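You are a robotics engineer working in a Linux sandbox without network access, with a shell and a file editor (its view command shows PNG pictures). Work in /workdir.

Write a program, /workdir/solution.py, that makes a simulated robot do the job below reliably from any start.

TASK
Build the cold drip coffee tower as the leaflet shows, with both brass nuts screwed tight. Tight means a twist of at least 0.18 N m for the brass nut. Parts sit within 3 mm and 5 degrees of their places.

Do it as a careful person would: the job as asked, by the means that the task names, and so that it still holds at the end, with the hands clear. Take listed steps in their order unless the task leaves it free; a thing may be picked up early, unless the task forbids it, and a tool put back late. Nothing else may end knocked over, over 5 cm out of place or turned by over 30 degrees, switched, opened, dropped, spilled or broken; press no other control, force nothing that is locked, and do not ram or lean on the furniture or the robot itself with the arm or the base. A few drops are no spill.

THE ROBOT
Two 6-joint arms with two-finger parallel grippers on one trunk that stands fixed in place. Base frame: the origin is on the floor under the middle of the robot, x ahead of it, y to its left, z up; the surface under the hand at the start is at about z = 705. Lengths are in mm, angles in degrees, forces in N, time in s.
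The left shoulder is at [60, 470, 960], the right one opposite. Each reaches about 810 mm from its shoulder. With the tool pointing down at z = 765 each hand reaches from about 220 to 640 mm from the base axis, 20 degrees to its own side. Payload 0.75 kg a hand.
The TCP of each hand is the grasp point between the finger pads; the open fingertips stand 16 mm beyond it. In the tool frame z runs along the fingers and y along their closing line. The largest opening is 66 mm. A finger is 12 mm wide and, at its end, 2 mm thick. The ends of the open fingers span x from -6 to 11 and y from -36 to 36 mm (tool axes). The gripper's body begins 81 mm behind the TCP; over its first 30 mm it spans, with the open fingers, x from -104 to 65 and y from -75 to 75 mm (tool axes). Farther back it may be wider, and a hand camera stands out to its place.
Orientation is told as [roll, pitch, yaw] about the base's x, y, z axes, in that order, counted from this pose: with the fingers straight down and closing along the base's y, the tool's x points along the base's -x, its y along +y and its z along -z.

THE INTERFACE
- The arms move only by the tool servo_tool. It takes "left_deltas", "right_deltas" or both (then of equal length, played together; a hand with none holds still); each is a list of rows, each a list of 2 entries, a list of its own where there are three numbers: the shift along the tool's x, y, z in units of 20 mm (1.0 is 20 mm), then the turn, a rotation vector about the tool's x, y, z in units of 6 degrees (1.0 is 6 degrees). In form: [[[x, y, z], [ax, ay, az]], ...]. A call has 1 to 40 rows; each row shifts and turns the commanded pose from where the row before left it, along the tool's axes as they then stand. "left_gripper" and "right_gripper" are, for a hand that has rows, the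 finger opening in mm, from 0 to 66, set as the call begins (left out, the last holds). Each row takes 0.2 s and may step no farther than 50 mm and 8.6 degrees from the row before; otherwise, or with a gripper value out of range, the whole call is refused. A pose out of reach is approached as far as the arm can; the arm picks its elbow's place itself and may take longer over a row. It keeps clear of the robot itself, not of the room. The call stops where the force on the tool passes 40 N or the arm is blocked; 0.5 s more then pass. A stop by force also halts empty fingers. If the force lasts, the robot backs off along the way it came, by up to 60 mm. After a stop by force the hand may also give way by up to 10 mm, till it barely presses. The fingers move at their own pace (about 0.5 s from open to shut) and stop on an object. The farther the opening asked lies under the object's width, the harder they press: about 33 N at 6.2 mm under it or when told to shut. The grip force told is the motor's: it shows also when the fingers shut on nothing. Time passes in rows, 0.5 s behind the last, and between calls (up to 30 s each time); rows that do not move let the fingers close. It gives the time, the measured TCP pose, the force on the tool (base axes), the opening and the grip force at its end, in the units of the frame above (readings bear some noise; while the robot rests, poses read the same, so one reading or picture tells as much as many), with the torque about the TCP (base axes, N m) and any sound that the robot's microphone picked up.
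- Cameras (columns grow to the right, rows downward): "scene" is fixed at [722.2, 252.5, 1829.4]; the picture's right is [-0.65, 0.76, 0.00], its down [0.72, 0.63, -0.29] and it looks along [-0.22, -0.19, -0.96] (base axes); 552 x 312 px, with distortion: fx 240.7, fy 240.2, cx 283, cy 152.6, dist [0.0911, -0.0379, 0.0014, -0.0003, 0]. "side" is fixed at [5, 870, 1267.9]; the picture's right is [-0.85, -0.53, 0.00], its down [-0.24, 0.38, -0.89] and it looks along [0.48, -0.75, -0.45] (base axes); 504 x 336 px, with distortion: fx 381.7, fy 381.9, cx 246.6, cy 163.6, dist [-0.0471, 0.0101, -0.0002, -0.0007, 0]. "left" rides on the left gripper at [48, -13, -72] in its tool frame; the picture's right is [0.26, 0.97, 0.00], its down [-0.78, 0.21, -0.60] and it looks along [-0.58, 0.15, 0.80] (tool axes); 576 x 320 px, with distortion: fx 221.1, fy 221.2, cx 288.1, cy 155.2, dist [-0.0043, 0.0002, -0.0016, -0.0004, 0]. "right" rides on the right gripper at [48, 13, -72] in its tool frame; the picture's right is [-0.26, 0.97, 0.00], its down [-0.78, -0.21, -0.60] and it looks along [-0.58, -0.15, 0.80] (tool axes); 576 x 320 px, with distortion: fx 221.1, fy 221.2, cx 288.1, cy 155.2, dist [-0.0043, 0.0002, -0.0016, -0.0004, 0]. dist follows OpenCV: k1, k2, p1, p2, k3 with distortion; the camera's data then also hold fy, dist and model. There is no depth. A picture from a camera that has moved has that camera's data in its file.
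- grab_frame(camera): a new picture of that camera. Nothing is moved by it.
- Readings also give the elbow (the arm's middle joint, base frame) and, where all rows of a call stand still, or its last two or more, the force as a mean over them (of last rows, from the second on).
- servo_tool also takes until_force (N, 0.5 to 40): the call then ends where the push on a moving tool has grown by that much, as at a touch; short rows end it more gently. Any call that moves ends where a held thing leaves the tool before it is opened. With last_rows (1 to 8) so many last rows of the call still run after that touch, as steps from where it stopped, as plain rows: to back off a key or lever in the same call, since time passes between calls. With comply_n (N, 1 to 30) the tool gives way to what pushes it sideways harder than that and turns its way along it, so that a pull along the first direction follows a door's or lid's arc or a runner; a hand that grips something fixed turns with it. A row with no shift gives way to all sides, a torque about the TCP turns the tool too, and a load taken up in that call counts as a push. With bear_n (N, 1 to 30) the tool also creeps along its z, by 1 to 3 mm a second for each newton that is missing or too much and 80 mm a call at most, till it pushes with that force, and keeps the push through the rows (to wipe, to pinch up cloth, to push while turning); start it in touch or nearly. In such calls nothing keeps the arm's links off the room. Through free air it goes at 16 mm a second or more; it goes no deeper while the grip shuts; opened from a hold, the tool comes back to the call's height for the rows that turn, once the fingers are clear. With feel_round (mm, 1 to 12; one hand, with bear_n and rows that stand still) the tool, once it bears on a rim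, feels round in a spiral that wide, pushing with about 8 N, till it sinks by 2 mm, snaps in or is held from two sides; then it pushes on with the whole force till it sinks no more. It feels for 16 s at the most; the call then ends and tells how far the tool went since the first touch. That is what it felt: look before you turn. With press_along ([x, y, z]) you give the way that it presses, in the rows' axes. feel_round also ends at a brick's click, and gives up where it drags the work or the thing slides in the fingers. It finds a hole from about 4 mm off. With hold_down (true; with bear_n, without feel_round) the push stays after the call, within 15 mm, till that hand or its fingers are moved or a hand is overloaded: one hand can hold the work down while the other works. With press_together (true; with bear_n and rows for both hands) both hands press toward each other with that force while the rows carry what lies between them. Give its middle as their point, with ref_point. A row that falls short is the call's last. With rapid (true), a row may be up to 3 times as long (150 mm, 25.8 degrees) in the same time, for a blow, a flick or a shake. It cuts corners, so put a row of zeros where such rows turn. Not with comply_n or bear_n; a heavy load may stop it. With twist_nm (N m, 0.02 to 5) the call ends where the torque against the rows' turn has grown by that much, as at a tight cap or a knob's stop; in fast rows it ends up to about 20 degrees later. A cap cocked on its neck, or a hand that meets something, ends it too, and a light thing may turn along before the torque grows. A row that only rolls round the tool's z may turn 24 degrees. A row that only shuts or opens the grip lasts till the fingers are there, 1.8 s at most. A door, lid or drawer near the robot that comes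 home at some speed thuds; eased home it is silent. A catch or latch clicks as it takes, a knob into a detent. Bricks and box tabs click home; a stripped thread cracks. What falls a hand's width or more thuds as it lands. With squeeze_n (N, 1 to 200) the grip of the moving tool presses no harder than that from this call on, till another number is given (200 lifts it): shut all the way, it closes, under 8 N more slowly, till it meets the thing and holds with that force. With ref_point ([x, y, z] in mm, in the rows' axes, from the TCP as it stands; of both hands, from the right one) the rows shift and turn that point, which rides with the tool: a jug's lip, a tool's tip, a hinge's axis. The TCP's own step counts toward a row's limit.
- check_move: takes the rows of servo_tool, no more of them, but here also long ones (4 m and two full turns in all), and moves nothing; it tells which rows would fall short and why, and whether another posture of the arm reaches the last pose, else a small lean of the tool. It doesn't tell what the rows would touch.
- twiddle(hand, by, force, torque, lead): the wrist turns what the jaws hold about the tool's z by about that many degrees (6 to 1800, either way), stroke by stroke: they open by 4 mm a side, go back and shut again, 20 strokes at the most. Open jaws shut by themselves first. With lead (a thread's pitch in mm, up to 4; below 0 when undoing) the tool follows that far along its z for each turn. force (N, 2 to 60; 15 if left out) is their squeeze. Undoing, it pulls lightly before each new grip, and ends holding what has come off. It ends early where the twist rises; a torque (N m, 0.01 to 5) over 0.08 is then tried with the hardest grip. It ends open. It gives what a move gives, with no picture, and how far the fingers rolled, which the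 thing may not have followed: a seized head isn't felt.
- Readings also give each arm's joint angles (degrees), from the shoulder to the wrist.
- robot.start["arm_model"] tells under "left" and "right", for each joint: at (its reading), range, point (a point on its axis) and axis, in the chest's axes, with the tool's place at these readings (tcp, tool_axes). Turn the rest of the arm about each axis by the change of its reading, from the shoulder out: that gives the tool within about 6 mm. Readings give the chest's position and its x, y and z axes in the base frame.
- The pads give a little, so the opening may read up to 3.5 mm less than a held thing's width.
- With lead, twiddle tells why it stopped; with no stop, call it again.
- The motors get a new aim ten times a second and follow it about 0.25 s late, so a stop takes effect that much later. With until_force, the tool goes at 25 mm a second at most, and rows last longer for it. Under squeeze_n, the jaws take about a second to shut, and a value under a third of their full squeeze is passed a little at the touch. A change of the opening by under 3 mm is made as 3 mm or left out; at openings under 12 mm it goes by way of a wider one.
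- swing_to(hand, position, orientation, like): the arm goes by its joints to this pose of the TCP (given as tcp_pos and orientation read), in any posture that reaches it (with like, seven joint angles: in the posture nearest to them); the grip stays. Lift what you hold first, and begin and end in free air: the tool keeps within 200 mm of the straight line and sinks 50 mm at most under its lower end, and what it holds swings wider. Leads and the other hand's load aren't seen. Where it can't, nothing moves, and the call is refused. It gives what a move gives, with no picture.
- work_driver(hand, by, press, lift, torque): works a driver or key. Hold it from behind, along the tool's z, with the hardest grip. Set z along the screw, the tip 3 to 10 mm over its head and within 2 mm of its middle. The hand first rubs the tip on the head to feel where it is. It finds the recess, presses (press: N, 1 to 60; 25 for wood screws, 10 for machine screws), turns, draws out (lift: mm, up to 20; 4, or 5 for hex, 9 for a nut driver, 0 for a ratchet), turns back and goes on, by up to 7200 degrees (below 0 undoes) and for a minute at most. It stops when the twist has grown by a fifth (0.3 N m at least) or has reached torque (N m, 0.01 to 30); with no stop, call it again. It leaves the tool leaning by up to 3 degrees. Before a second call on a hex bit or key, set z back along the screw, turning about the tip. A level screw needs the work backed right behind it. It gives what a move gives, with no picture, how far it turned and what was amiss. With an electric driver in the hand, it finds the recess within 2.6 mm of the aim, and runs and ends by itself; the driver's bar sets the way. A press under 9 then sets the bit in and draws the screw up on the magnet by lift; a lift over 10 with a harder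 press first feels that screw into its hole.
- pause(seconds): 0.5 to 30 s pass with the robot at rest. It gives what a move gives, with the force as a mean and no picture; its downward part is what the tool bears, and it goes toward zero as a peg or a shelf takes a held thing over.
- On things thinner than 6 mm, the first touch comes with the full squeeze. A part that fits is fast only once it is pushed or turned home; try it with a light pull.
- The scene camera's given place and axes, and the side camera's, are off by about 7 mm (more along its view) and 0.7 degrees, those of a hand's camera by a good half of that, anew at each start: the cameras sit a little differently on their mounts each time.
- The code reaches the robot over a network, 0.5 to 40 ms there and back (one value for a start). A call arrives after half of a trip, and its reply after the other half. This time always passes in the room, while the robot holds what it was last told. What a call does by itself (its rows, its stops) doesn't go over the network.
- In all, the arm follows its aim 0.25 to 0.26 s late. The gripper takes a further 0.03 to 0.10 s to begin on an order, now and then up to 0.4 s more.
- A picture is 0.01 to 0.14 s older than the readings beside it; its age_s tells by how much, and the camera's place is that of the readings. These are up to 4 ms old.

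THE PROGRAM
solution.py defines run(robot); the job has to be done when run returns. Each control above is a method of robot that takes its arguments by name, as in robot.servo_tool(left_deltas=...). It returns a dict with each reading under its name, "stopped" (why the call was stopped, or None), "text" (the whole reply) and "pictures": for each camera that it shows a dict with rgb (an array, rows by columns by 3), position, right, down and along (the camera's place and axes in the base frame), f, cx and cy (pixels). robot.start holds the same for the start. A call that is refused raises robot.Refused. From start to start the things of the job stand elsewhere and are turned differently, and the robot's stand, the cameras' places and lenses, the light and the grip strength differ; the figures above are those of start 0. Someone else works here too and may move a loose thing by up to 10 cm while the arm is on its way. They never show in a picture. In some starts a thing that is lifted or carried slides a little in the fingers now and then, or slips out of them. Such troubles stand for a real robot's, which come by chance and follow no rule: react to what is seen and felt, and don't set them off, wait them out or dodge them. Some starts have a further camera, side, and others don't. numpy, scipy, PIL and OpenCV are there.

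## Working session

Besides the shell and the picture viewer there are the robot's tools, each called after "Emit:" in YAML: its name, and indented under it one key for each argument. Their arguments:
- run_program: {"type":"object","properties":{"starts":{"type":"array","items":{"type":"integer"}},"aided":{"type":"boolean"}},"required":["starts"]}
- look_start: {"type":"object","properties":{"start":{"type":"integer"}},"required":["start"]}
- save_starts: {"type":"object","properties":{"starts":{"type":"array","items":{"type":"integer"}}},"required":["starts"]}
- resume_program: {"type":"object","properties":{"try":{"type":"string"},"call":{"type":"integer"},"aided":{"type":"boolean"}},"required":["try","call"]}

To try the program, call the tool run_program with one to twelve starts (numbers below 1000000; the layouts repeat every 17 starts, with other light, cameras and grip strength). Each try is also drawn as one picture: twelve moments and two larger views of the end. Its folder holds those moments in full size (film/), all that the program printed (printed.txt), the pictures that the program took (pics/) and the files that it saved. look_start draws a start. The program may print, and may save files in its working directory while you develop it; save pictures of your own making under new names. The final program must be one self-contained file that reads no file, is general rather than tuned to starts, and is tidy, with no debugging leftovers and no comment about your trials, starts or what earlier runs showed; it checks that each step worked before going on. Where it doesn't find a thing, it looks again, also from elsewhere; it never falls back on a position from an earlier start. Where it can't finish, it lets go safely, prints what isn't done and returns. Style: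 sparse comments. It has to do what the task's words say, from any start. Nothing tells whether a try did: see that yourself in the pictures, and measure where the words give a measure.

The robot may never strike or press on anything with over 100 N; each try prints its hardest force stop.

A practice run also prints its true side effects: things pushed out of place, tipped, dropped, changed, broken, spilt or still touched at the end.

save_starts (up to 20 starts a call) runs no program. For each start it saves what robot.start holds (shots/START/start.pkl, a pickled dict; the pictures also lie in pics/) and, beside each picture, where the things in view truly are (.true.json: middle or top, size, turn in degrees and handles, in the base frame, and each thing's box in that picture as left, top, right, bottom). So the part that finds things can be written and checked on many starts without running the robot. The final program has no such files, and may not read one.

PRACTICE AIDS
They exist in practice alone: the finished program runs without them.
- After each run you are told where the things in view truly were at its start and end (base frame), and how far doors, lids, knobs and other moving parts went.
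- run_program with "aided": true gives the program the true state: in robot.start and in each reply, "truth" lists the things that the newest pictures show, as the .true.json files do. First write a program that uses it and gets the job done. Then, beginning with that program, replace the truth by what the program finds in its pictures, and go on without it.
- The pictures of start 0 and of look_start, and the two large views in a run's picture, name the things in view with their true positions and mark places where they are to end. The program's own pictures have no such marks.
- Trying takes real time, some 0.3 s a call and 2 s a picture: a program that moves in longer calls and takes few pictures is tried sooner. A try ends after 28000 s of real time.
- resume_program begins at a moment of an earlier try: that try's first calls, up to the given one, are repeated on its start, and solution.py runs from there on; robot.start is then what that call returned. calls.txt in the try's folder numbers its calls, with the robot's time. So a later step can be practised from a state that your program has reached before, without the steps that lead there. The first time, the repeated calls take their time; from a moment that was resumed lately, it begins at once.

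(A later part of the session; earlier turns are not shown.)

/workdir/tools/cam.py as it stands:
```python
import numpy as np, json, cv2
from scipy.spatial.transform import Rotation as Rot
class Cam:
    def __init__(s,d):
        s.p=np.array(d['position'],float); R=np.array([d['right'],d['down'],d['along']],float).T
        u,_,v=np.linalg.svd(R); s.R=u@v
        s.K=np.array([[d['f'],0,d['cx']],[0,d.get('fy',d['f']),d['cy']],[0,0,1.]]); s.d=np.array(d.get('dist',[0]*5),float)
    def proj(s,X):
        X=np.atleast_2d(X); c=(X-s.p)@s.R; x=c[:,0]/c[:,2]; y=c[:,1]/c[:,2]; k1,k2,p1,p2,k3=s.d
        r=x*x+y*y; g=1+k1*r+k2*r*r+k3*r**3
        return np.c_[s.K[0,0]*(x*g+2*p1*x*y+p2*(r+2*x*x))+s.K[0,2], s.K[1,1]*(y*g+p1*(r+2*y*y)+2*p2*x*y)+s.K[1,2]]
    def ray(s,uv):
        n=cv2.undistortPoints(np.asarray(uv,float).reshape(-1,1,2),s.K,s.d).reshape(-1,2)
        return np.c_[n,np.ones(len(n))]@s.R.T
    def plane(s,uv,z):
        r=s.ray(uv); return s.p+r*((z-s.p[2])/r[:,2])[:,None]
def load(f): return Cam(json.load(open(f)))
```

```bash
cd /workdir; mkdir -p dev; cat > dev/probe_lib.py <<'E'
import numpy as np, time, pickle
from scipy.spatial.transform import Rotation as Rot
R0=np.diag([-1.,1,-1])
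CAM={'left':np.array([48.,-13,-72]),'right':np.array([48.,13,-72])}
def RR(o): return Rot.from_euler('xyz',o,degrees=True).as_matrix()@R0
def OO(R): return Rot.from_matrix(R@R0).as_euler('xyz',degrees=True)
def rows(p0,Ra,p1,Rb,step=30,ang=7):
    rv=Rot.from_matrix(Ra.T@Rb).as_rotvec()
    n=int(max(1,np.ceil(np.linalg.norm(p1-p0)/step),np.ceil(np.degrees(np.linalg.norm(rv))/ang)))
    out=[];R=Ra
    for i in range(n):
        out.append([[float(v) for v in R.T@(p1-p0)/n/20],[float(v) for v in np.degrees(rv)/n/6]])
        R=R@Rot.from_rotvec(rv/n).as_matrix()
    return out
LOG=[]
class H:
    def __init__(s,robot,n):
        s.r=robot;s.n=n;s.p=np.array(robot.start[n+'_tcp_pos']);s.R=RR(robot.start[n+'_orientation']);s.last=robot.start
    def rec(s,kind,r,**k):
        d={a:b for a,b in r.items() if a!='pictures'}; d.update(kind=kind,hand=s.n,cmd_p=s.p.copy(),cmd_R=s.R.copy(),**k)
        if 'time' in r: s.last=r
        LOG.append(d); return r
    def swing(s,p,o):
        r=s.r.swing_to(hand=s.n,position=[float(v) for v in p],orientation=[float(v) for v in o]);s.p=np.array(p,float);s.R=RR(o);return s.rec('swing',r)
    def go(s,p,R=None,step=30,grip=None,extra=0,**k):
        R=s.R if R is None else R; p=np.array(p,float)
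        a={s.n+'_deltas':rows(s.p,s.R,p,R,step)+[[[0,0,0],[0,0,0]]]*extra}
        if grip is not None:a[s.n+'_gripper']=grip
        r=s.r.servo_tool(**a,**k);s.p=p;s.R=R
        if r['stopped']:print('STOP',r['stopped'])
        return s.rec('go',r)
    def snap(s,tag='',cam=None):
        g=s.r.grab_frame(camera=cam or s.n)
        s.rec('pic',g,tag=tag,pic=g['pictures'][cam or s.n],cam=cam or s.n,read={a:b for a,b in s.last.items() if a not in('pictures','truth','text')});return g
    def viewpose(s,T,yaw,pitch,dist,aim=(-.45,0,.9),roll=0):
        R=RR([roll,pitch,yaw]);a=np.array(aim,float)+[0,.12 if s.n=='left' else -.12,0];d=R@a/np.linalg.norm(a)
        return np.array(T)-dist*d-R@CAM[s.n],R
    def ok(s,p,R):
        t=s.r.check_move(**{s.n+'_deltas':rows(s.p,s.R,np.array(p,float),R,60,20)})['text']
        return 'fall short' not in t
def save(robot):
    pickle.dump(dict(log=LOG,start=robot.start),open('log.pkl','wb'))
def things(r,name): return [t for t in r['truth'] if t['name']==name] if isinstance(r['truth'],list) else None
E
cat > dev/p1.py <<'E'
def run(robot):
    print(str(robot.start['truth'])[:600])
    L=H(robot,'left');R=H(robot,'right')
    L.swing([330,330,1000],[0,0,0]);R.swing([330,-330,1000],[0,0,0])
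    B=np.array([422.,40,740]);rng=np.random.default_rng(1)
    for h,sg in((L,1),(R,-1)):
        for i in range(26):
            for k in range(50):
                yaw=rng.uniform(-100,40)*sg;pitch=rng.uniform(-30,15);roll=rng.uniform(-12,12)
                p,Rm=h.viewpose(B,yaw,pitch,rng.uniform(290,400),aim=(-.3,0,.9),roll=roll)
                if p[2]>975 and p[0]>190 and h.ok(p,Rm):break
            else: continue
            h.go(p,Rm);h.snap('base')
        h.go([330,330*sg,1000],RR([0,0,0]))
    for h,name,T in((L,'jar',(489,206,745)),(L,'tank',(409,305,755)),(L,'cup',(506,388,750)),(L,'strainer',(397,412,725)),(L,'filter',(299,346,740)),(R,'valve',(269,-202,770)),(R,'sleeve',(354,-192,760)),(R,'nut',(354,-364,725)),(R,'shelf',(519,-277,725))):
        for yaw,pitch,d in((0,10,170),(0,-15,170),(-50,-20,170),(50,-20,170)):
            p,Rm=h.viewpose(T,yaw,pitch,d)
            while p[2]<(835 if h is L else 850):d+=5;p,Rm=h.viewpose(T,yaw,pitch,d)
            if abs(p[1]-40)<190 and abs(p[0]-422)<130 or p[0]<230 or not h.ok(p,Rm):print('skip',name,yaw);continue
            h.go(p,Rm);h.snap(name)
    save(robot)
E
cat dev/probe_lib.py dev/p1.py > solution.py
```

```text
(no output)
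```

Emit:
run_program:
  starts: [13]
  aided: true

```text
start 13: the program ran to its end; ended at 185 s after 310 calls; force stops 0; side effects: none; picture: runs/004_start13/film.png
truly, at the start (base frame, mm): amber jar middle [489.0, 206.0, 736.0], turned -84.0 degrees; jar strainer middle [397.0, 412.0, 722.0], turned -42.0 degrees; grounds cup middle [506.0, 388.0, 746.0], turned -3.0 degrees; stemmed filter middle [299.0, 346.0, 747.0], turned 104.0 degrees; drip spreader middle [226.0, 241.0, 720.0], turned 139.0 degrees; water tank middle [409.0, 305.0, 751.0], turned -86.0 degrees; needle valve middle [269.0, -202.0, 764.0], turned -90.0 degrees; tank lid middle [221.0, -361.0, 721.0], turned -33.0 degrees; tower shelf middle [519.0, -277.0, 719.0], turned -90.0 degrees; brass sleeve middle [354.0, -192.0, 756.0], turned -90.0 degrees; tower shelf middle [432.0, -277.0, 719.0], turned -90.0 degrees; brass sleeve middle [354.0, -307.0, 756.0], turned -90.0 degrees; brass nut middle [305.0, -408.0, 717.0], turned -46.0 degrees; brass nut middle [354.0, -364.0, 722.0], turned -90.0 degrees; tower parts board middle [394.0, -277.0, 719.0], turned -90.0 degrees; drip tower base middle [422.0, 40.0, 817.0], turned -90.0 degrees
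truly, at the end (base frame, mm): amber jar middle [489.0, 206.0, 736.0], turned -84.0 degrees; jar strainer middle [397.0, 412.0, 722.0], turned -42.0 degrees; grounds cup middle [506.0, 388.0, 746.0], turned -3.0 degrees; stemmed filter middle [299.0, 346.0, 747.0], turned 104.0 degrees; drip spreader middle [226.0, 241.0, 720.0], turned 139.0 degrees; water tank middle [409.0, 305.0, 751.0], turned -86.0 degrees; needle valve middle [269.0, -202.0, 764.0], turned -90.0 degrees; tank lid middle [221.0, -361.0, 721.0], turned -33.0 degrees; tower shelf middle [519.0, -277.0, 719.0], turned -90.0 degrees; brass sleeve middle [354.0, -192.0, 756.0], turned -90.0 degrees; tower shelf middle [432.0, -277.0, 719.0], turned -90.0 degrees; brass sleeve middle [354.0, -307.0, 756.0], turned -90.0 degrees; brass nut middle [305.0, -408.0, 717.0], turned -46.0 degrees; brass nut middle [354.0, -364.0, 722.0], turned -90.0 degrees; tower parts board middle [394.0, -277.0, 719.0], turned -90.0 degrees; glassware board middle [395.0, 364.0, 709.0], turned -86.0 degrees
[{'name': 'amber jar', 'centre': [489.0, 206.0, 736.0], 'size': [57.0, 57.0, 62.0], 'yaw': -84.0, 'tilt': 0, 'foot_top_z': [705.0, 767.0]}, {'name': 'jar strainer', 'centre': [397.0, 412.0, 722.0], 'size': [58.0, 58.0, 17.0], 'yaw': -42.0, 'tilt': 0, 'foot_top_z': [714.0, 731.0]}, {'name': 'grounds cup', 'centre': [506.0, 388.0, 746.0], 'size': [54.0, 54.0, 64.0], 'yaw': -3.0, 'tilt': 0, 'foot_top_z': [714.0, 778.0]}, {'name': 'stemmed filter', 'centre': [299.0, 346.0, 747.0], 'size': [46.0, 46.0, 66.0], 'yaw': 104.0, 'tilt': 0, 'foot_top_z': [714.0, 780.0]}, {'name': 'drip spreader', 'centre'
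skip jar 0
skip jar 0
skip jar 50
skip filter 0
skip valve 0
skip valve 50
skip sleeve -50
```

```bash
cd /workdir; ls runs/004_start13; python3 - <<'E'
import pickle,cv2,numpy as np
D=pickle.load(open('runs/004_start13/log.pkl','rb'))
P=[l for l in D['log'] if l['kind']=='pic']
def mont(ims,cols):
    ims=list(ims)
    while len(ims)%cols: ims.append(ims[0]*0)
    return np.vstack([np.hstack(ims[i:i+cols]) for i in range(0,len(ims),cols)])
Q=[p for p in P if p['tag']!='base']
ims=[]
for i,p in enumerate(Q):
    im=cv2.resize(p['pic']['rgb'][20:200,200:380,::-1],None,fx=1.8,fy=1.8,interpolation=cv2.INTER_CUBIC); cv2.putText(im,f"{i} {p['tag']}",(3,14),0,.5,(0,0,255),1); ims.append(im)
cv2.imwrite('v/a.png',mont(ims,6))
cv2.imwrite('v/b.png',mont([p['pic']['rgb'][:,:,::-1] for p in P if p['tag']=='base'][::6],3))
E
```

```text
calls.txt
film
film.png
log.pkl
pics
printed.txt
solution.py
```

View /workdir/v/a.png

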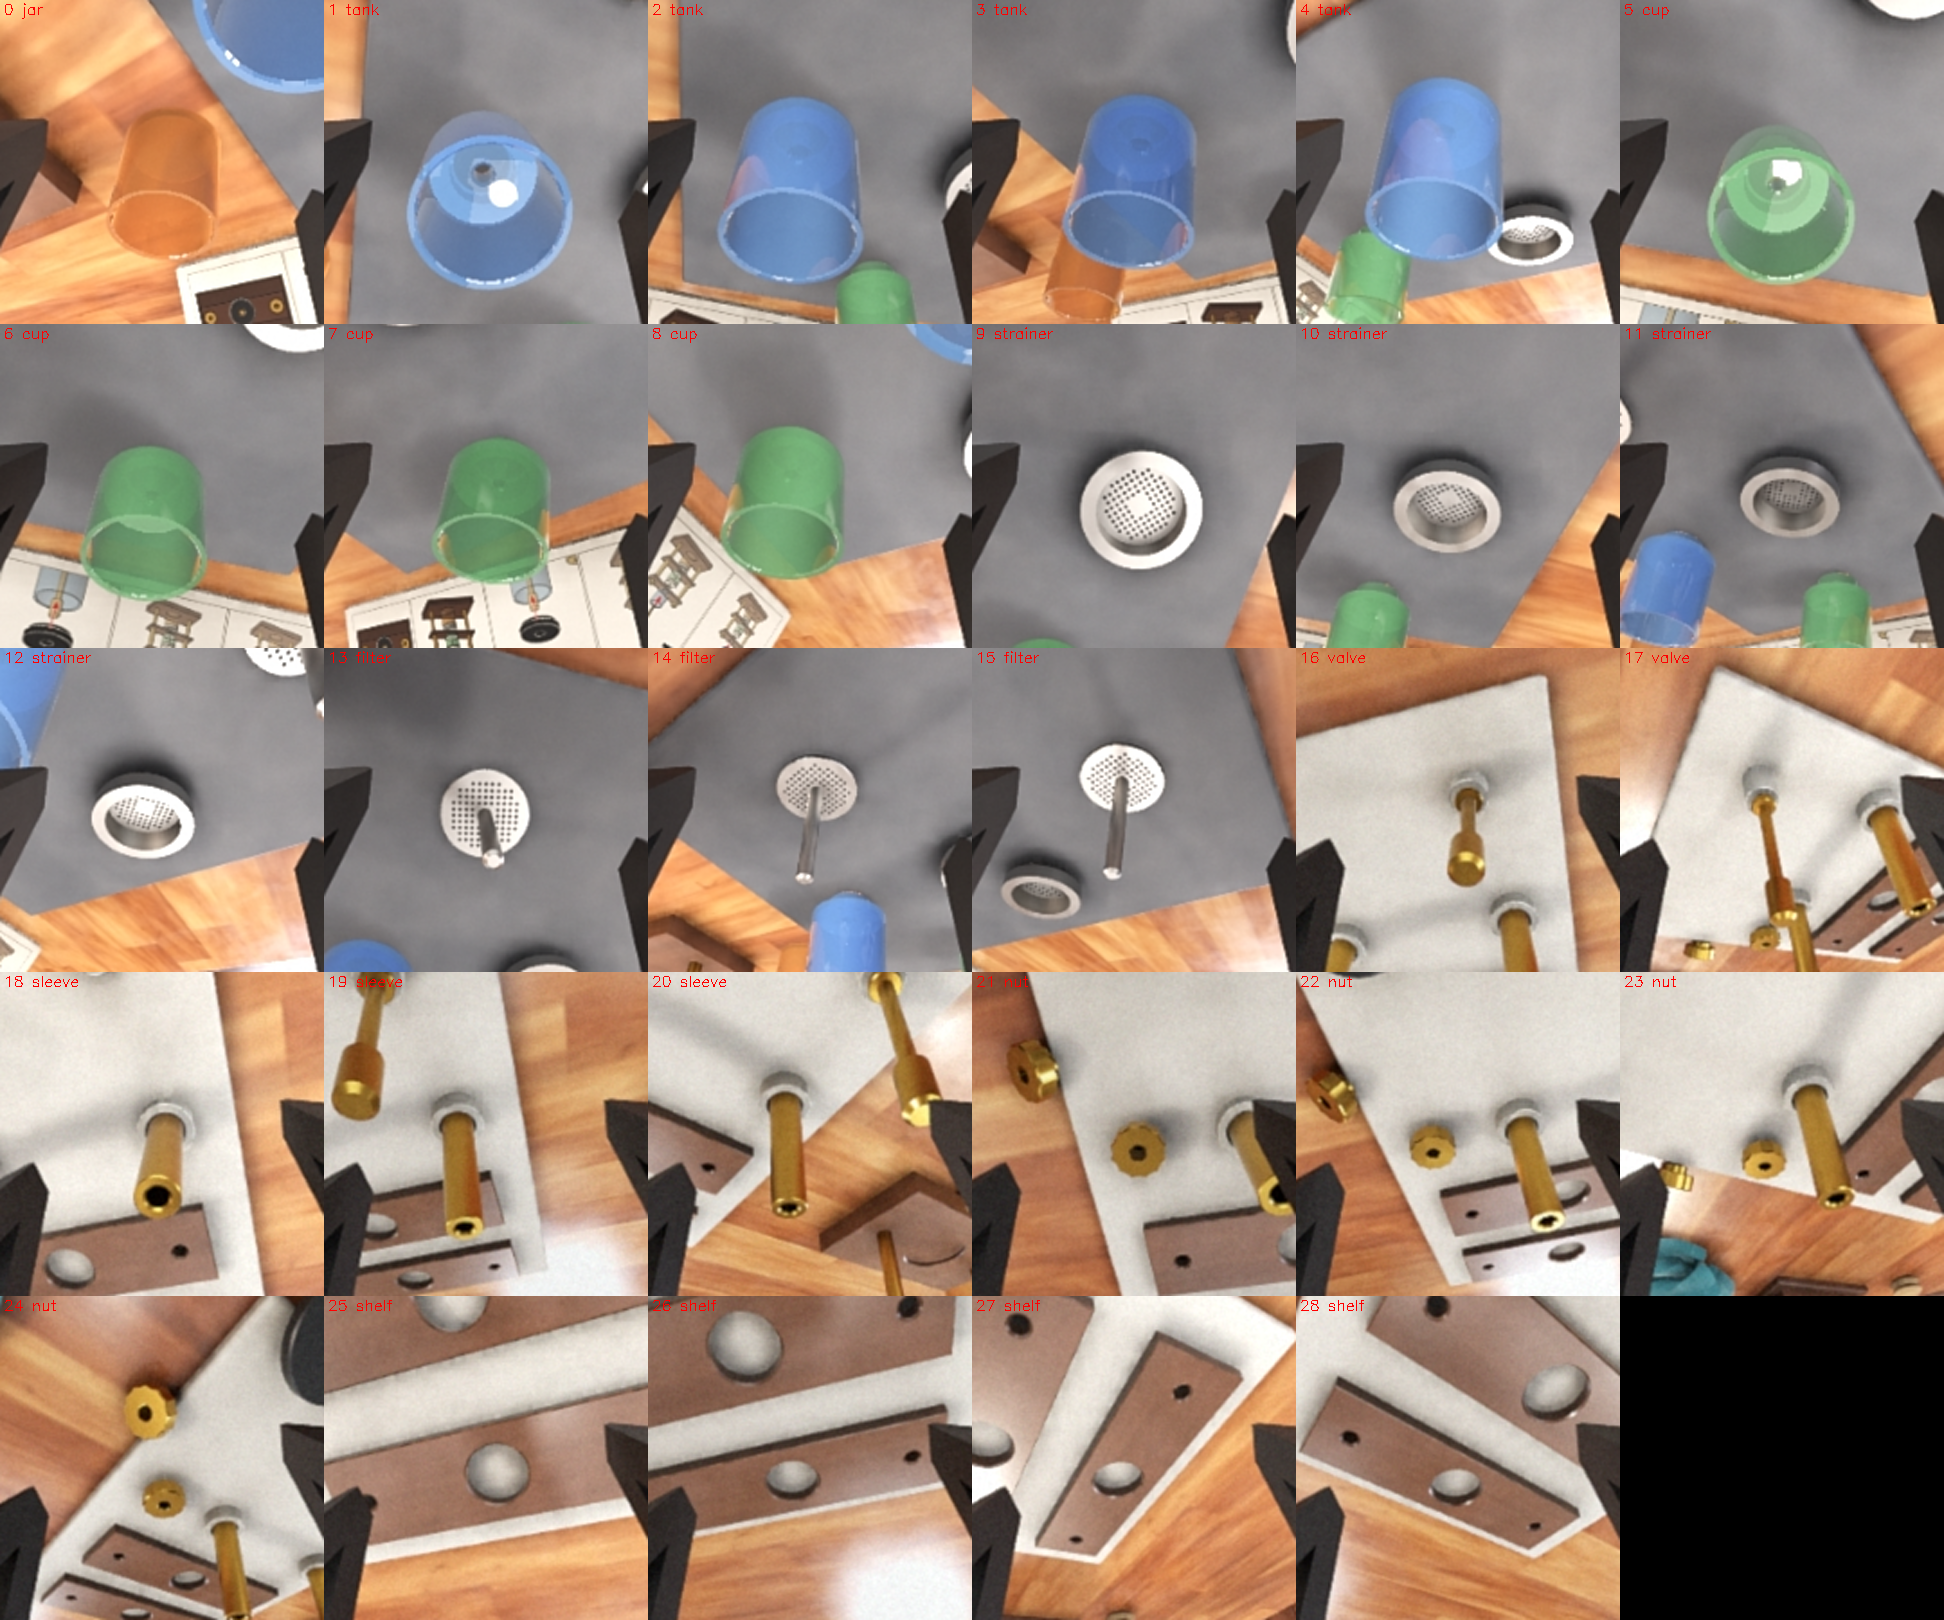

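View /workdir/v/b.png

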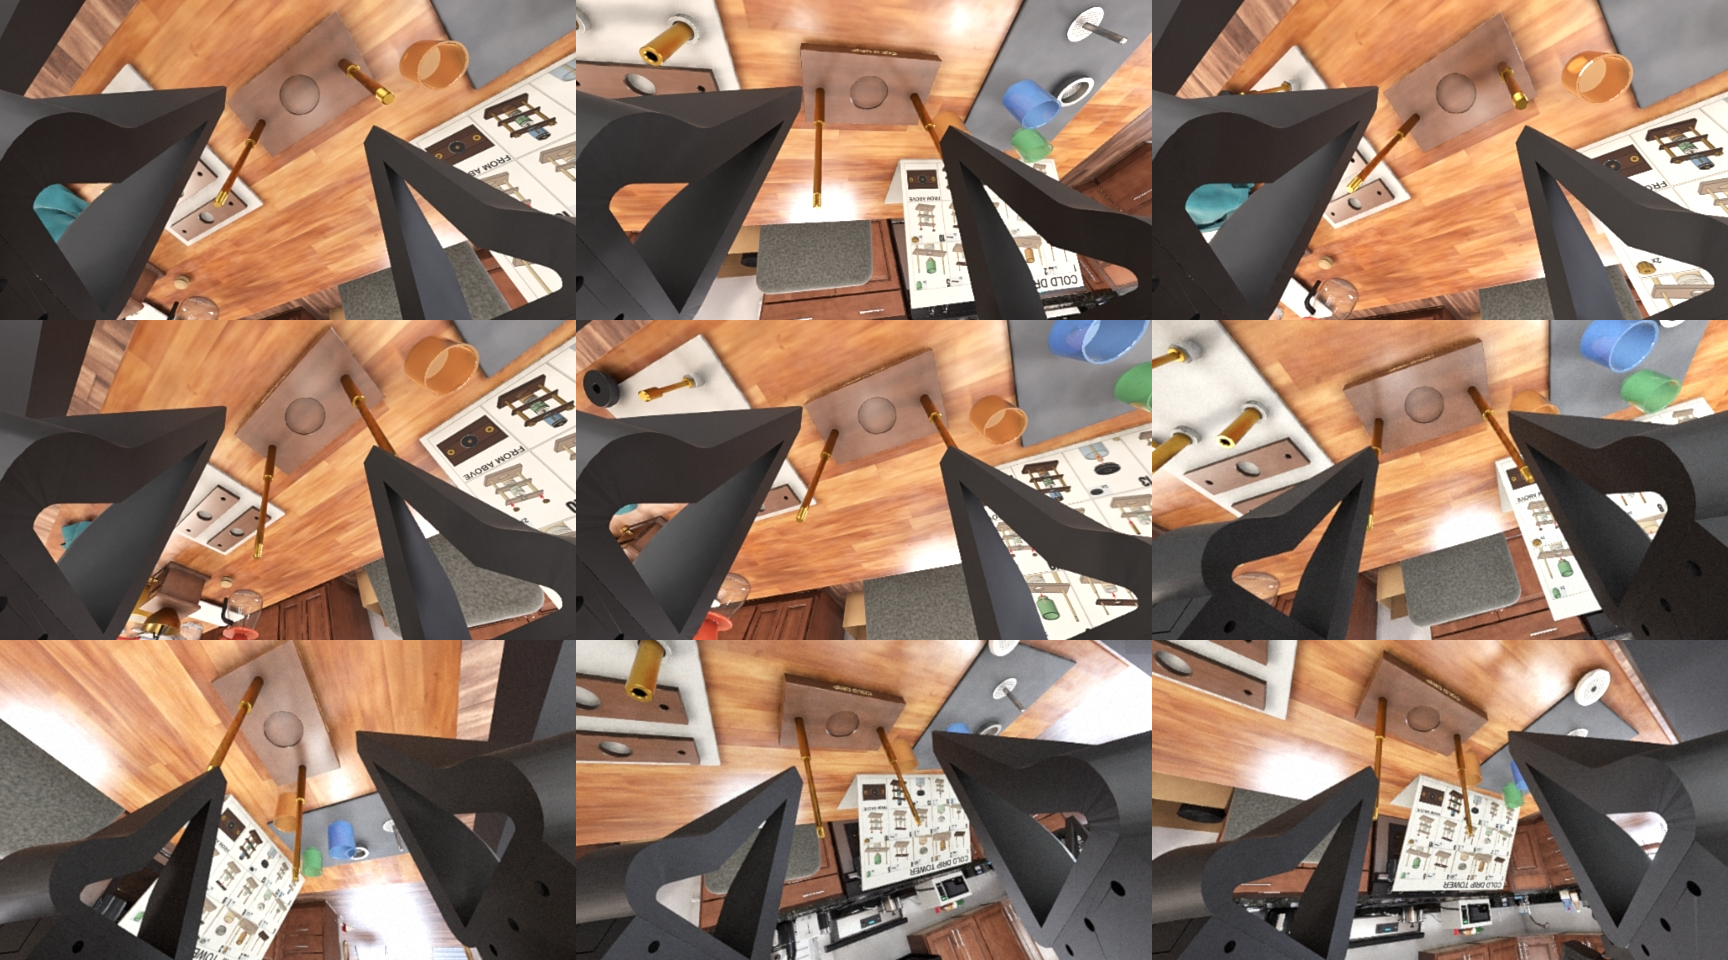

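```bash
cd /workdir; cat > tools/ba.py <<'E'
import sys,pickle,cv2,numpy as np,time
sys.path.insert(0,'/workdir/tools')
from cam import *
import scipy.sparse as sp, scipy.sparse.linalg as spl
def skew(v):
    z=np.zeros(len(v)); return np.stack([z,-v[:,2],v[:,1],v[:,2],z,-v[:,0],-v[:,1],v[:,0],z],1).reshape(-1,3,3)
def feats(rgb,mask):
    g=cv2.cvtColor(rgb,cv2.COLOR_RGB2GRAY); g=cv2.createCLAHE(3.0,(6,4)).apply(g)
    s=cv2.SIFT_create(1500,contrastThreshold=0.02,enable_precise_upscale=True); k,d=s.detectAndCompute(g,mask)
    d=np.sqrt(d/d.sum(1,keepdims=True))
    return np.array([q.pt for q in k]),d.astype(np.float32)
def fmask(ims):
    m=np.percentile(np.array([i.max(2) for i in ims]),80,axis=0)<135
    m=cv2.dilate(m.astype(np.uint8),np.ones((11,11))); return (255*(1-m)).astype(np.uint8)
def tracks(P,C,masks):
    F=[feats(p['pic']['rgb'],masks[p['cam']]) for p in P]
    N=[cv2.undistortPoints(f[0].reshape(-1,1,2),c.K,c.d).reshape(-1,2) for f,c in zip(F,C)]
    par={}
    def find(a):
        while par.setdefault(a,a)!=a: par[a]=par[par[a]];a=par[a]
        return a
    for i in range(len(P)):
        dd=[np.linalg.norm(C[i].p-c.p)/150+np.linalg.norm(C[i].R[:,2]-c.R[:,2])*2 for c in C]
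        for j in np.argsort(dd)[1:16]:
            S=F[i][1]@F[j][1].T; a=S.argmax(1); b=S.argmax(0); top=np.sort(S,1)[:,-2:]
            d=np.sqrt(np.maximum(2-2*top,0)); ok=(d[:,1]<.78*d[:,0])&(b[a]==np.arange(len(a)))
            ia=np.nonzero(ok)[0]; ib=a[ia]
            if len(ia)<15: continue
            E,inl=cv2.findEssentialMat(N[i][ia],N[j][ib],np.eye(3),cv2.USAC_ACCURATE,.999,0.8/221)
            if E is None or inl.sum()<14: continue
            for x,y in zip(ia[inl.ravel()>0],ib[inl.ravel()>0]): par[find((i,x))]=find((j,y))
    T={}
    for a in list(par): T.setdefault(find(a),[]).append(a)
    T=[t for t in T.values() if len({a[0] for a in t})==len(t) and len(t)>=3]
    ci=np.array([a[0] for t in T for a in t]); pi=np.array([k for k,t in enumerate(T) for a in t]); uv=np.array([N[a[0]][a[1]] for t in T for a in t])
    return ci,pi,uv
def solve(C,ci,pi,uv,it=40):
    p=np.array([c.p for c in C]);R=np.array([c.R for c in C]);p0=p.copy();R0=R.copy();n=len(C);m=pi.max()+1
    d=np.einsum('nij,nj->ni',R[ci],np.c_[uv,np.ones(len(uv))]);d/=np.linalg.norm(d,axis=1)[:,None]
    t=np.where(d[:,2]<-.25,(705-p[ci,2])/d[:,2],1500);X=np.zeros((m,3));np.add.at(X,pi,p[ci]+d*t[:,None]);X/=np.bincount(pi)[:,None];X0=X.copy()
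    for k in range(it):
        c=np.einsum('nji,nj->ni',R[ci],X[pi]-p[ci]);z=np.maximum(c[:,2],30);r=(c[:,:2]/z[:,None]-uv)*221
        e=np.linalg.norm(r,axis=1);s=max(.5,20*.75**k);w=1/np.sqrt(1+(e/s)**2)/.4
        Jp=np.zeros((len(c),2,3));Jp[:,0,0]=Jp[:,1,1]=221/z;Jp[:,:,2]=-221*c[:,:2]/z[:,None]**2
        JX=Jp@R[ci].transpose(0,2,1);Jr=JX@skew(X[pi]-p[ci])
        J=np.concatenate([-JX,Jr,JX],2)*w[:,None,None]
        col=np.concatenate([ci[:,None]*6+np.arange(6),6*n+pi[:,None]*3+np.arange(3)],1)
        A=sp.csr_matrix((J.ravel(),(np.repeat(np.arange(2*len(c)),9),np.repeat(col,2,0).ravel())),shape=(2*len(c),6*n+3*m))
        pr=np.r_[np.tile([1/15]*3+[1/.1]*3,n),np.full(3*m,1/max(30*1.3**k,30) if k<15 else 1/2000)]**2
        x=np.r_[np.c_[p-p0,Rot.from_matrix(R@R0.transpose(0,2,1)).as_rotvec()].ravel(),(X-X0).ravel()]
        dx=spl.spsolve((A.T@A+sp.diags(pr)).tocsc(),-(A.T@(r*w[:,None]).ravel()+pr*x))
        a=dx[:6*n].reshape(n,6);p+=a[:,:3];R=Rot.from_rotvec(a[:,3:]).as_matrix()@R;X+=dx[6*n:].reshape(m,3)
    print('median',np.median(e),'inl',(e<1).mean(),len(e),'percam',np.bincount(ci,e<1,n).astype(int))
    return p,R,X,e
if __name__=='__main__':
    run=sys.argv[1];D=pickle.load(open(run+'/log.pkl','rb'));P=[l for l in D['log'] if l['kind']=='pic' and l['cam'] in('left','right')]
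    C=[Cam(p['pic']) for p in P];masks={h:fmask([p['pic']['rgb'] for p in P if p['cam']==h]) for h in {p['cam'] for p in P}}
    t=time.time();ci,pi,uv=tracks(P,C,masks);print(time.time()-t);p,R,X,e=solve(C,ci,pi,uv);print(time.time()-t)
    pickle.dump(dict(p=p,R=R,X=X,e=e,ci=ci,pi=pi,uv=uv,masks=masks),open(run+'/ba.pkl','wb'))
E
python3 tools/ba.py runs/004_start13
```

```text
Still running in the background as job /tmp/bash_jobs.1000/d364f386ac7a (pid 1295).
```

```bash
cd /workdir; kill -- -$(cat /tmp/bash_jobs.1000/d364f386ac7a/pid); cat /tmp/bash_jobs.1000/d364f386ac7a/stdout; python3 - <<'E'
s=open('tools/ba.py').read()
old=s[s.index("        dx=spl.spsolve"):s.index("        a=dx[:6*n]")]
new='''        g=-(A.T@(r*w[:,None]).ravel()+pr*x);Ac=A[:,:6*n];Ap=A[:,6*n:]
        V=np.zeros((m,3,3));np.add.at(V,pi,J[:,:,6:].transpose(0,2,1)@J[:,:,6:]);V+=np.eye(3)*pr[-1]
        Vi=sp.bsr_matrix((np.linalg.inv(V),np.arange(m),np.arange(m+1))).tocsr();W=(Ac.T@Ap).tocsr();WV=W@Vi
        S=(Ac.T@Ac-WV@W.T).toarray()+np.diag(pr[:6*n]);dc=np.linalg.solve(S,g[:6*n]-WV@g[6*n:]);dx=np.r_[dc,Vi@(g[6*n:]-W.T@dc)]
'''
s=s.replace(old,new).replace("print(time.time()-t)","print(time.time()-t,flush=True)")
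open('tools/ba.py','w').write(s)
E
export OMP_NUM_THREADS=1 OPENBLAS_NUM_THREADS=1; timeout 400 python3 tools/ba.py runs/004_start13
```

```text
26.942235708236694
median 0.2474132920729953 inl 0.870112206732404 20587 percam [410 415 391 433 189 336 298 228 338 358 207 330 407 219 342 238 371 340
 352 234 458 244 428 228 323 389 327 341 229 378 214 329 358 256 369 298
 266 364 361 193 346 202 284 179 338 361 351 213 271 265 236 340  83  46
 144 111  92  72 130 139  86  44  95 119  75  13  79  69   5  13   8  21
  77   2  15  17  58   0  19  61  45]
30.616492748260498
```

```bash
cd /workdir; cat > tools/kin.py <<'E'
import numpy as np
from scipy.spatial.transform import Rotation as Rot
R0=np.diag([-1.,1,-1])
def RR(o): return Rot.from_euler('xyz',o,degrees=True).as_matrix()@R0
IDX=[0,1,3,4,5,6]
class Kin:
    def __init__(s,m):
        s.at=np.radians(np.array(m['at'])[IDX]);s.pt=np.array(m['point'])[IDX]+[0,0,960];s.ax=np.array(m['axis'])[IDX];s.ax/=np.linalg.norm(s.ax,axis=1)[:,None]
        s.tcp=np.array(m['tcp'])+[0,0,960];u,_,v=np.linalg.svd(np.array(m['tool_axes']).T);s.R=u@v
    def fk(s,q):
        R=np.eye(3);t=np.zeros(3);A=[];P=[]
        for i in range(6):
            A.append(R@s.ax[i]);P.append(R@s.pt[i]+t)
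            Q=Rot.from_rotvec(s.ax[i]*(q[i]-s.at[i])).as_matrix();t=t+R@(s.pt[i]-Q@s.pt[i]);R=R@Q
        return R@s.tcp+t,R@s.R,np.array(A),np.array(P)
    def ik(s,p,R,q):
        q=q.copy()
        for i in range(30):
            a,b,A,P=s.fk(q);J=np.r_[np.cross(A,a-P).T,A.T*200];e=np.r_[p-a,Rot.from_matrix(R@b.T).as_rotvec()*200]
            d=np.linalg.solve(J.T@J+np.eye(6)*1,J.T@e);q+=d
            if abs(d).max()<1e-6:break
        return q
def Q(r,h): return np.radians(np.array(r[h+'_joint angles'])[IDX])
E
cat > tools/an1.py <<'E'
import sys,pickle;sys.path.insert(0,'tools')
from kin import *;from cam import *
np.set_printoptions(precision=2,suppress=True,linewidth=200)
run=sys.argv[1];D=pickle.load(open(run+'/log.pkl','rb'));B=pickle.load(open(run+'/ba.pkl','rb'))
P=[l for l in D['log'] if l['kind']=='pic']
K={h:Kin(D['start']['arm_model'][h]) for h in('left','right')}
print(K['left'].fk(np.zeros(6)))
print(K['right'].fk(np.zeros(6)))
for i,l in enumerate(P[:52:2]):
    i*=2
    h=l['hand'];r=l['read'];q=Q(r,h);p,R,_,_=K[h].fk(q);C=Cam(l['pic']);qc=K[h].ik(l['cmd_p'],l['cmd_R'],q)
    pr=np.array(r[h+'_tcp_pos']);Rr=RR(r[h+'_orientation'])
    dR=B['R'][i]@C.R.T
    print(h[0],'fk',p-pr,'q-qc',np.degrees(q-qc),'true tcp',B['p'][i]+dR@(pr-C.p)-pr,np.degrees(Rot.from_matrix(dR).as_rotvec()),'cam',Rr.T@(C.p-pr))
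E
python3 tools/an1.py runs/004_start13
```

```text
(array([ 119.45,  470.04, 1759.73]), array([[ 1.,  0., -0.],
       [-0.,  1.,  0.],
       [ 0., -0.,  1.]]), array([[ 0.,  0., -1.],
       [-0.,  1.,  0.],
       [-0.,  1.,  0.],
       [ 0., -0., -1.],
       [-0.,  1., -0.],
       [ 0., -0., -1.]]), array([[  60.  ,  470.  ,  912.  ],
       [  60.  ,  470.  ,  960.  ],
       [ 119.55,  469.97, 1260.02],
       [ 119.58,  470.04, 1460.03],
       [ 119.6 ,  469.99, 1559.98],
       [ 119.5 ,  470.02, 1664.71]]))
(array([ 119.5 , -469.99, 1759.76]), array([[ 1., -0., -0.],
       [ 0.,  1., -0.],
       [ 0.,  0.,  1.]]), array([[ 0.,  0.,  1.],
       [-0.,  1.,  0.],
       [-0.,  1.,  0.],
       [ 0., -0.,  1.],
       [-0.,  1.,  0.],
       [ 0., -0.,  1.]]), array([[  60.  , -470.  ,  911.9 ],
       [  60.  , -470.  ,  960.  ],
       [ 119.55, -469.99, 1259.99],
       [ 119.51, -469.98, 1460.03],
       [ 119.55, -469.95, 1560.02],
       [ 119.61, -470.01, 1664.74]]))
l fk [0.37 0.33 0.49] q-qc [-0.34  0.26  1.16 -0.05 -0.08  0.4 ] true tcp [ 0.74 -0.52 -3.13] [-0.84  2.56  1.1 ] cam [ 46.83 -12.7  -72.51]
l fk [-0.11 -0.25 -0.09] q-qc [ 0.3   0.35  1.13 -0.09 -0.11  0.58] true tcp [-0.65 -3.07 -3.75] [-0.95  2.65  1.2 ] cam [ 46.99 -12.38 -72.06]
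l fk [0.32 0.56 0.09] q-qc [-0.15  0.55  0.97 -0.74  0.02  0.54] true tcp [ 4.41 -1.03 -2.74] [-0.64  1.62  0.61] cam [ 47.88 -13.5  -71.87]
l fk [-0.   -0.05  0.5 ] q-qc [-0.   -0.07  2.11  0.01 -0.55 -0.33] true tcp [ 6.42 -0.35 -2.61] [-0.3   2.6   0.77] cam [ 47.77 -13.98 -72.04]
l fk [ 0.18  0.04 -0.27] q-qc [-0.11  0.01  1.75 -0.37 -0.28 -0.32] true tcp [ 3.85 -2.06 -3.3 ] [-1.17  2.14 -0.  ] cam [ 47.36 -13.43 -72.06]
l fk [-0.22 -0.3   0.68] q-qc [-0.15  0.74  0.5   0.36  0.21 -0.77] true tcp [ 5.36 -3.49 -0.51] [-0.67  2.69  1.05] cam [ 47.36 -13.3  -71.73]
l fk [-0.37 -0.31  0.25] q-qc [ 0.34  0.07  1.68 -0.48 -0.59  0.61] true tcp [ 0.44 -4.3  -1.73] [-1.    2.37  0.9 ] cam [ 47.27 -13.21 -72.25]
l fk [ 0.13  0.07 -0.52] q-qc [-0.18  2.02 -0.15  0.17  0.39 -0.71] true tcp [ 8.6  -0.03 -1.16] [0.02 2.53 1.27] cam [ 47.89 -14.09 -71.68]
l fk [ 0.19 -0.18  0.27] q-qc [-0.02  0.37  1.14 -0.2  -0.16 -0.44] true tcp [ 2.39 -3.49 -1.52] [-1.13  2.48  0.62] cam [ 46.74 -12.8  -72.07]
l fk [-0.24 -0.31  0.27] q-qc [ 0.5   1.87 -0.23 -0.41  0.59 -0.31] true tcp [ 0.86 -4.26 -1.45] [-0.62  2.63  0.87] cam [ 46.91 -12.86 -71.9 ]
l fk [-0.3   0.1  -0.38] q-qc [-0.19  0.56  1.06  0.01  0.26 -0.46] true tcp [ 7.43  1.95 -1.08] [-0.21  2.38  0.8 ] cam [ 47.99 -13.81 -72.03]
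l fk [-0.29 -0.37  0.53] q-qc [ 0.53  1.04  0.14 -0.56  0.25  0.26] true tcp [ 0.95 -3.57 -3.45] [-1.12  2.28  0.7 ] cam [ 47.15 -12.77 -72.22]
l fk [-0.18 -0.1  -0.49] q-qc [ 0.58  2.17 -0.35 -0.49  0.24  0.63] true tcp [ 3.4  -4.12 -2.5 ] [-0.8   2.53  1.37] cam [ 47.41 -13.26 -72.15]
r fk [-0.44  0.31  0.13] q-qc [-0.15  0.2   1.51  0.19 -0.09  0.38] true tcp [-3.4   4.87  0.96] [ 1.31 -3.21 -0.97] cam [ 46.65  13.29 -73.65]
r fk [ 0.03 -0.26  0.14] q-qc [-0.2   2.07 -0.45 -0.2   0.44  0.65] true tcp [-1.78  6.15  2.73] [-0.01 -2.64 -0.29] cam [ 47.17  12.74 -72.9 ]
r fk [ 0.41 -0.13 -0.24] q-qc [ 0.33 -0.04  2.35  0.01 -0.89 -0.27] true tcp [-5.75  6.77  1.62] [ 1.58 -3.22 -1.01] cam [ 47.98  13.94 -73.47]
r fk [-0.08  0.1   0.43] q-qc [-0.03  1.64  1.26 -0.35 -0.09  0.43] true tcp [-4.08  6.27  3.21] [ 1.46 -3.41  0.09] cam [ 47.43  14.24 -72.96]
r fk [-0.52  0.21 -0.02] q-qc [ 0.31  2.05  0.06 -0.25  0.22  0.71] true tcp [-5.56  8.46  3.34] [ 1.87 -3.33 -0.73] cam [ 47.59  14.17 -73.14]
r fk [-0.34  0.08 -0.31] q-qc [ 0.07  1.66  1.23 -0.25 -0.13  0.57] true tcp [-4.48  6.86  1.09] [ 0.56 -3.59 -0.26] cam [ 46.71  12.73 -73.69]
r fk [ 0.31  0.11 -0.12] q-qc [-0.4   0.07  1.33  0.49 -0.1  -0.54] true tcp [-6.15  8.66  5.9 ] [ 2.77 -2.67  0.85] cam [ 47.2   13.68 -73.03]
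r fk [-0.26  0.15  0.26] q-qc [-0.15 -0.04  1.75  0.38 -0.67 -0.69] true tcp [-3.81  7.07  4.61] [ 2.37 -2.36  0.84] cam [ 46.87  12.94 -73.14]
r fk [0.03 0.32 0.35] q-qc [-0.44  1.42  0.1   0.94 -0.09 -1.2 ] true tcp [-8.54  7.74  7.05] [ 2.29 -1.73  1.84] cam [ 46.94  13.8  -72.57]
r fk [-0.24 -0.12 -0.45] q-qc [-0.42  1.61  0.62  0.4   0.14 -0.84] true tcp [-2.16  2.4  -3.98] [-0.55 -2.42  0.22] cam [ 47.37  13.16 -72.9 ]
r fk [0.01 0.24 0.09] q-qc [-0.22  0.25  1.89  0.1  -0.78  0.48] true tcp [-4.15  5.31 -0.99] [ 0.73 -3.36 -1.53] cam [ 46.91  13.05 -73.46]
r fk [-0.13 -0.06 -0.52] q-qc [-0.62  1.52 -0.17  0.82  0.52 -1.13] true tcp [-6.13  7.44  6.39] [ 2.18 -2.13  1.82] cam [ 46.92  13.33 -72.72]
r fk [-0.32  0.07 -0.28] q-qc [ 0.24  0.38  1.23 -0.24  0.03  0.38] true tcp [-1.77  2.65 -4.92] [-1.69 -2.73 -1.45] cam [ 46.71  12.88 -72.85]
```

```bash
cd /workdir; cat > tools/an2.py <<'E'
import sys,pickle;sys.path.insert(0,'tools')
from kin import *;from cam import *
from scipy.optimize import least_squares
np.set_printoptions(precision=2,suppress=True,linewidth=200)
run=sys.argv[1];D=pickle.load(open(run+'/log.pkl','rb'));B=pickle.load(open(run+'/ba.pkl','rb'))
P=[l for l in D['log'] if l['kind']=='pic']
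K={h:Kin(D['start']['arm_model'][h]) for h in('left','right')}
good=np.bincount(B['ci'],B['e']<1,len(P))>60
M={}
for h in K:
    C=Cam(D['start']['pictures'][h]);r=D['start'];Rr=RR(r[h+'_orientation']);M[h]=(Rr.T@(C.p-r[h+'_tcp_pos']),Rr.T@C.R);print(h,M[h][0])
data=[]
for i,l in enumerate(P):
    if not good[i]:continue
    h=l['hand'];r=l['read'];C=Cam(l['pic']);Rt=C.R@M[h][1].T;pt=C.p-Rt@M[h][0]
    q=K[h].ik(pt,Rt,Q(r,h));qc=K[h].ik(l['cmd_p'],l['cmd_R'],q)
    if i%6==0:print(np.degrees(q-Q(r,h)),pt-r[h+'_tcp_pos'])
    p,R,A,Pt=K[h].fk(q)
    com=[(Pt[1]+Pt[2])/2,(Pt[2]+Pt[4])/2,Pt[5]];m=[.8,.9,1.1]
    g=np.array([0]+[sum(m[k]*np.cross(com[k]-Pt[j],[0,0,-9.81])@A[j]/1000 for k in range(3) if k>=(0,0,1,2,2,2)[j]) for j in range(1,6)])
    data.append((h,q,qc,g,B['p'][i],B['R'][i],i))
def res(x,mode):
    o=[];G=Rot.from_rotvec(x[:3]/100).as_matrix();c=np.array([420,40,720])
    for h,q,qc,g,p,R,i in data:
        y=x[7:37] if h=='left' else x[37:67]
        e=np.degrees(q-qc)-g*np.array([0,.15,.3,0,0,0])
        dq=y[:6]+('g' in mode)*y[12:18]*g+('b' in mode)*y[18:24]*np.tanh(e/.2)+('l' in mode)*y[24:30]*e
        a,b,_,_=K[h].fk(q+np.radians(dq));pc=a+b@(M[h][0]+y[6:9]);Rc=b@Rot.from_rotvec(np.radians(y[9:12])).as_matrix()@M[h][1]
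        pw=G@(p-c)*(1+x[6]/100)+c+x[3:6]
        o.append(np.r_[pw-pc,Rot.from_matrix(G@R@Rc.T).as_rotvec()*250])
    return np.r_[np.ravel(o),x*.05]
for mode in('','g','gb','gl','gbl'):
    s=least_squares(res,np.zeros(67),args=(mode,),loss='soft_l1');r=s.fun[:-67].reshape(-1,6)
    print(mode,'rms',r.std(0),'G',s.x[:7])
    for y in(s.x[7:37],s.x[37:]):print('   off',y[:6],'mount',y[6:12],'g',y[12:18],'b',y[18:24],'l',y[24:])
E
export OMP_NUM_THREADS=1 OPENBLAS_NUM_THREADS=1; timeout 550 python3 tools/an2.py runs/004_start13
```

```text
left [ 47.5  -13.88 -72.19]
right [ 48.23  14.   -73.42]
[-0.06  0.46 -0.78 -0.02  0.42 -0.03] [1.3  0.22 0.09]
[ 0.   -0.04  0.19  0.06 -0.11  0.02] [-0.23  0.01 -0.18]
[-0.12  0.17 -0.23 -0.    0.15 -0.09] [ 0.62  0.3  -0.11]
[-0.17  0.2  -0.22  0.02  0.09 -0.11] [ 1.21 -0.02 -0.24]
[-0.11 -0.02 -0.04  0.06  0.07 -0.1 ] [ 0.36  0.44 -0.12]
[ 0.01  0.14 -0.34  0.03  0.22  0.03] [0.29 0.02 0.08]
[-0.06  0.36 -0.72 -0.06  0.29 -0.02] [1.4  1.23 0.43]
[-0.13  0.23 -0.2  -0.03  0.03 -0.05] [ 1.41  0.7  -0.19]
[-0.17  0.18 -0.29 -0.    0.04 -0.07] [ 1.57  0.53 -0.15]
[ 0.05 -0.07  0.11  0.05 -0.12  0.01] [-0.38 -0.23 -0.34]
[ 0.18  0.05  0.1   0.01 -0.18  0.25] [-0.81 -1.15 -0.75]
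[-0.13  0.43 -0.09  0.27 -0.15 -0.4 ] [ 0.81  0.19 -0.71]
[-0.06  0.17 -0.3   0.02  0.   -0.1 ] [1.33 0.65 0.  ]
 rms [0.96 1.07 1.97 1.32 1.52 1.39] G [-0.41 -1.98  1.2   8.71  4.72 -0.28  1.42]
   off [-1.41 -0.39  0.21  1.66  0.47  1.21] mount [-2.4  -1.9   1.86  0.15 -0.31  0.94] g [-0.  0. -0.  0.  0.  0.] b [-0.  0.  0. -0.  0. -0.] l [ 0. -0. -0. -0. -0. -0.]
   off [ 2.02 -0.09  0.33 -3.86 -3.31  0.89] mount [ 1.99  0.27 -4.26 -0.28  0.26  1.15] g [0. 0. 0. 0. 0. 0.] b [0. 0. 0. 0. 0. 0.] l [0. 0. 0. 0. 0. 0.]
g rms [0.94 1.06 1.98 1.27 1.46 1.39] G [-0.47 -1.95  1.2   8.55  4.18 -0.78  1.48]
   off [-1.39 -0.34  0.43  1.7   0.45  1.2 ] mount [-2.24 -1.92  2.18  0.16 -0.29  0.93] g [-0.   -0.   -0.07 -0.13  0.44  0.  ] b [-0. -0. -0.  0.  0. -0.] l [-0.  0. -0. -0.  0.  0.]
   off [ 2.02 -0.4   0.21 -3.89 -3.23  0.93] mount [ 2.03  0.38 -3.3  -0.34  0.14  1.09] g [0.   0.03 0.02 0.64 1.   0.  ] b [0. 0. 0. 0. 0. 0.] l [0. 0. 0. 0. 0. 0.]
gb rms [0.9  0.97 1.96 1.29 1.45 0.81] G [-0.49 -1.91  1.05  8.45  4.16  1.18  1.47]
   off [-1.42 -0.55  0.42  1.74  0.71  1.09] mount [-2.15 -1.83  1.66  0.2  -0.24  0.95] g [ 0.    0.02 -0.12 -0.25  0.63  0.  ] b [0.03 0.02 0.03 0.11 0.01 0.33] l [ 0. -0. -0.  0.  0. -0.]
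   off [ 1.99 -0.32  0.28 -3.87 -3.04  1.06] mount [ 1.98  0.69 -4.63 -0.31  0.15  0.97] g [ 0.    0.02 -0.04  0.26  0.9   0.  ] b [0.06 0.03 0.08 0.19 0.03 0.33] l [0. 0. 0. 0. 0. 0.]
gl rms [0.84 0.89 1.98 1.31 1.47 0.85] G [-0.35 -1.91  1.06  8.04  4.6   2.49  1.47]
   off [-1.39 -0.87  0.5   1.81  0.81  1.18] mount [-2.18 -2.04  0.88  0.18 -0.26  1.02] g [-0.    0.05 -0.1  -0.53  0.64  0.  ] b [-0. -0.  0.  0.  0. -0.] l [0.16 0.13 0.21 0.48 0.23 0.6 ]
   off [ 2.   -0.48  0.55 -3.85 -3.05  1.2 ] mount [ 1.88  0.92 -5.31 -0.32  0.1   0.87] g [ 0.    0.04 -0.06  0.3   1.1  -0.  ] b [ 0. -0.  0. -0.  0. -0.] l [0.2  0.11 0.22 0.55 0.26 0.59]
gbl rms [0.82 0.87 2.   1.31 1.49 0.81] G [-0.38 -1.91  1.05  8.02  4.35  2.57  1.47]
   off [-1.39 -0.85  0.55  1.78  0.8   1.2 ] mount [-2.15 -2.08  0.81  0.18 -0.24  1.02] g [-0.    0.05 -0.12 -0.47  0.67  0.  ] b [-0.02 -0.05  0.    0.    0.07  0.2 ] l [0.2  0.19 0.21 0.35 0.12 0.3 ]
   off [ 1.99 -0.49  0.63 -3.85 -3.07  1.21] mount [ 1.92  0.98 -5.37 -0.33  0.11  0.84] g [ 0.    0.03 -0.06  0.29  1.16 -0.  ] b [ 0.02 -0.07  0.04  0.03  0.03  0.14] l [0.15 0.2  0.24 0.43 0.25 0.35]
```

```bash
cd /workdir; cat > dev/p2.py <<'E'
def run(robot):
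    L=H(robot,'left');K=Kin(robot.start['arm_model']['left'])
    r=L.swing([420,150,1000],[0,0,0])
    def show(tag):
        r=L.last;q=K.ik(np.array(r['left_tcp_pos']),RR(r['left_orientation']),Q(r,'left'));qc=K.ik(L.p,L.R,q)
        print(tag,r['time'],r['left_tcp_pos'],r['left_orientation'],np.round(np.degrees(q-qc),2),r['left_force'])
    def cam():
        g=L.snap();r=L.last;Rr=RR(r['left_orientation']);p=g['pictures']['left'];print('   cam',np.round(Rr.T@(p['position']-np.array(r['left_tcp_pos'])),2),np.round(Rr.T@p['along'],4),p['age_s'])
    for P in([420,150,1050],[480,200,1000],[420,150,1000]):
        L.go(P);show('go');cam()
        for i in range(3):
            L.rec('pause',robot.pause(seconds=.5));show('pause');cam()
    q0=K.ik(L.p,L.R,Q(L.last,'left'))
    for j in range(6):
        st=.4 if j in(1,2) else .2
        for k in list(range(1,11))+list(range(9,-11,-1))+list(range(-9,1)):
            q=q0.copy();q[j]+=np.radians(k*st);p,R,_,_=K.fk(q);L.go(p,R);LOG[-1].update(j=j,k=k*st)
    save(robot)
E
(cat dev/probe_lib.py tools/kin.py dev/p2.py) > solution.py
```

```text
(no output)
```

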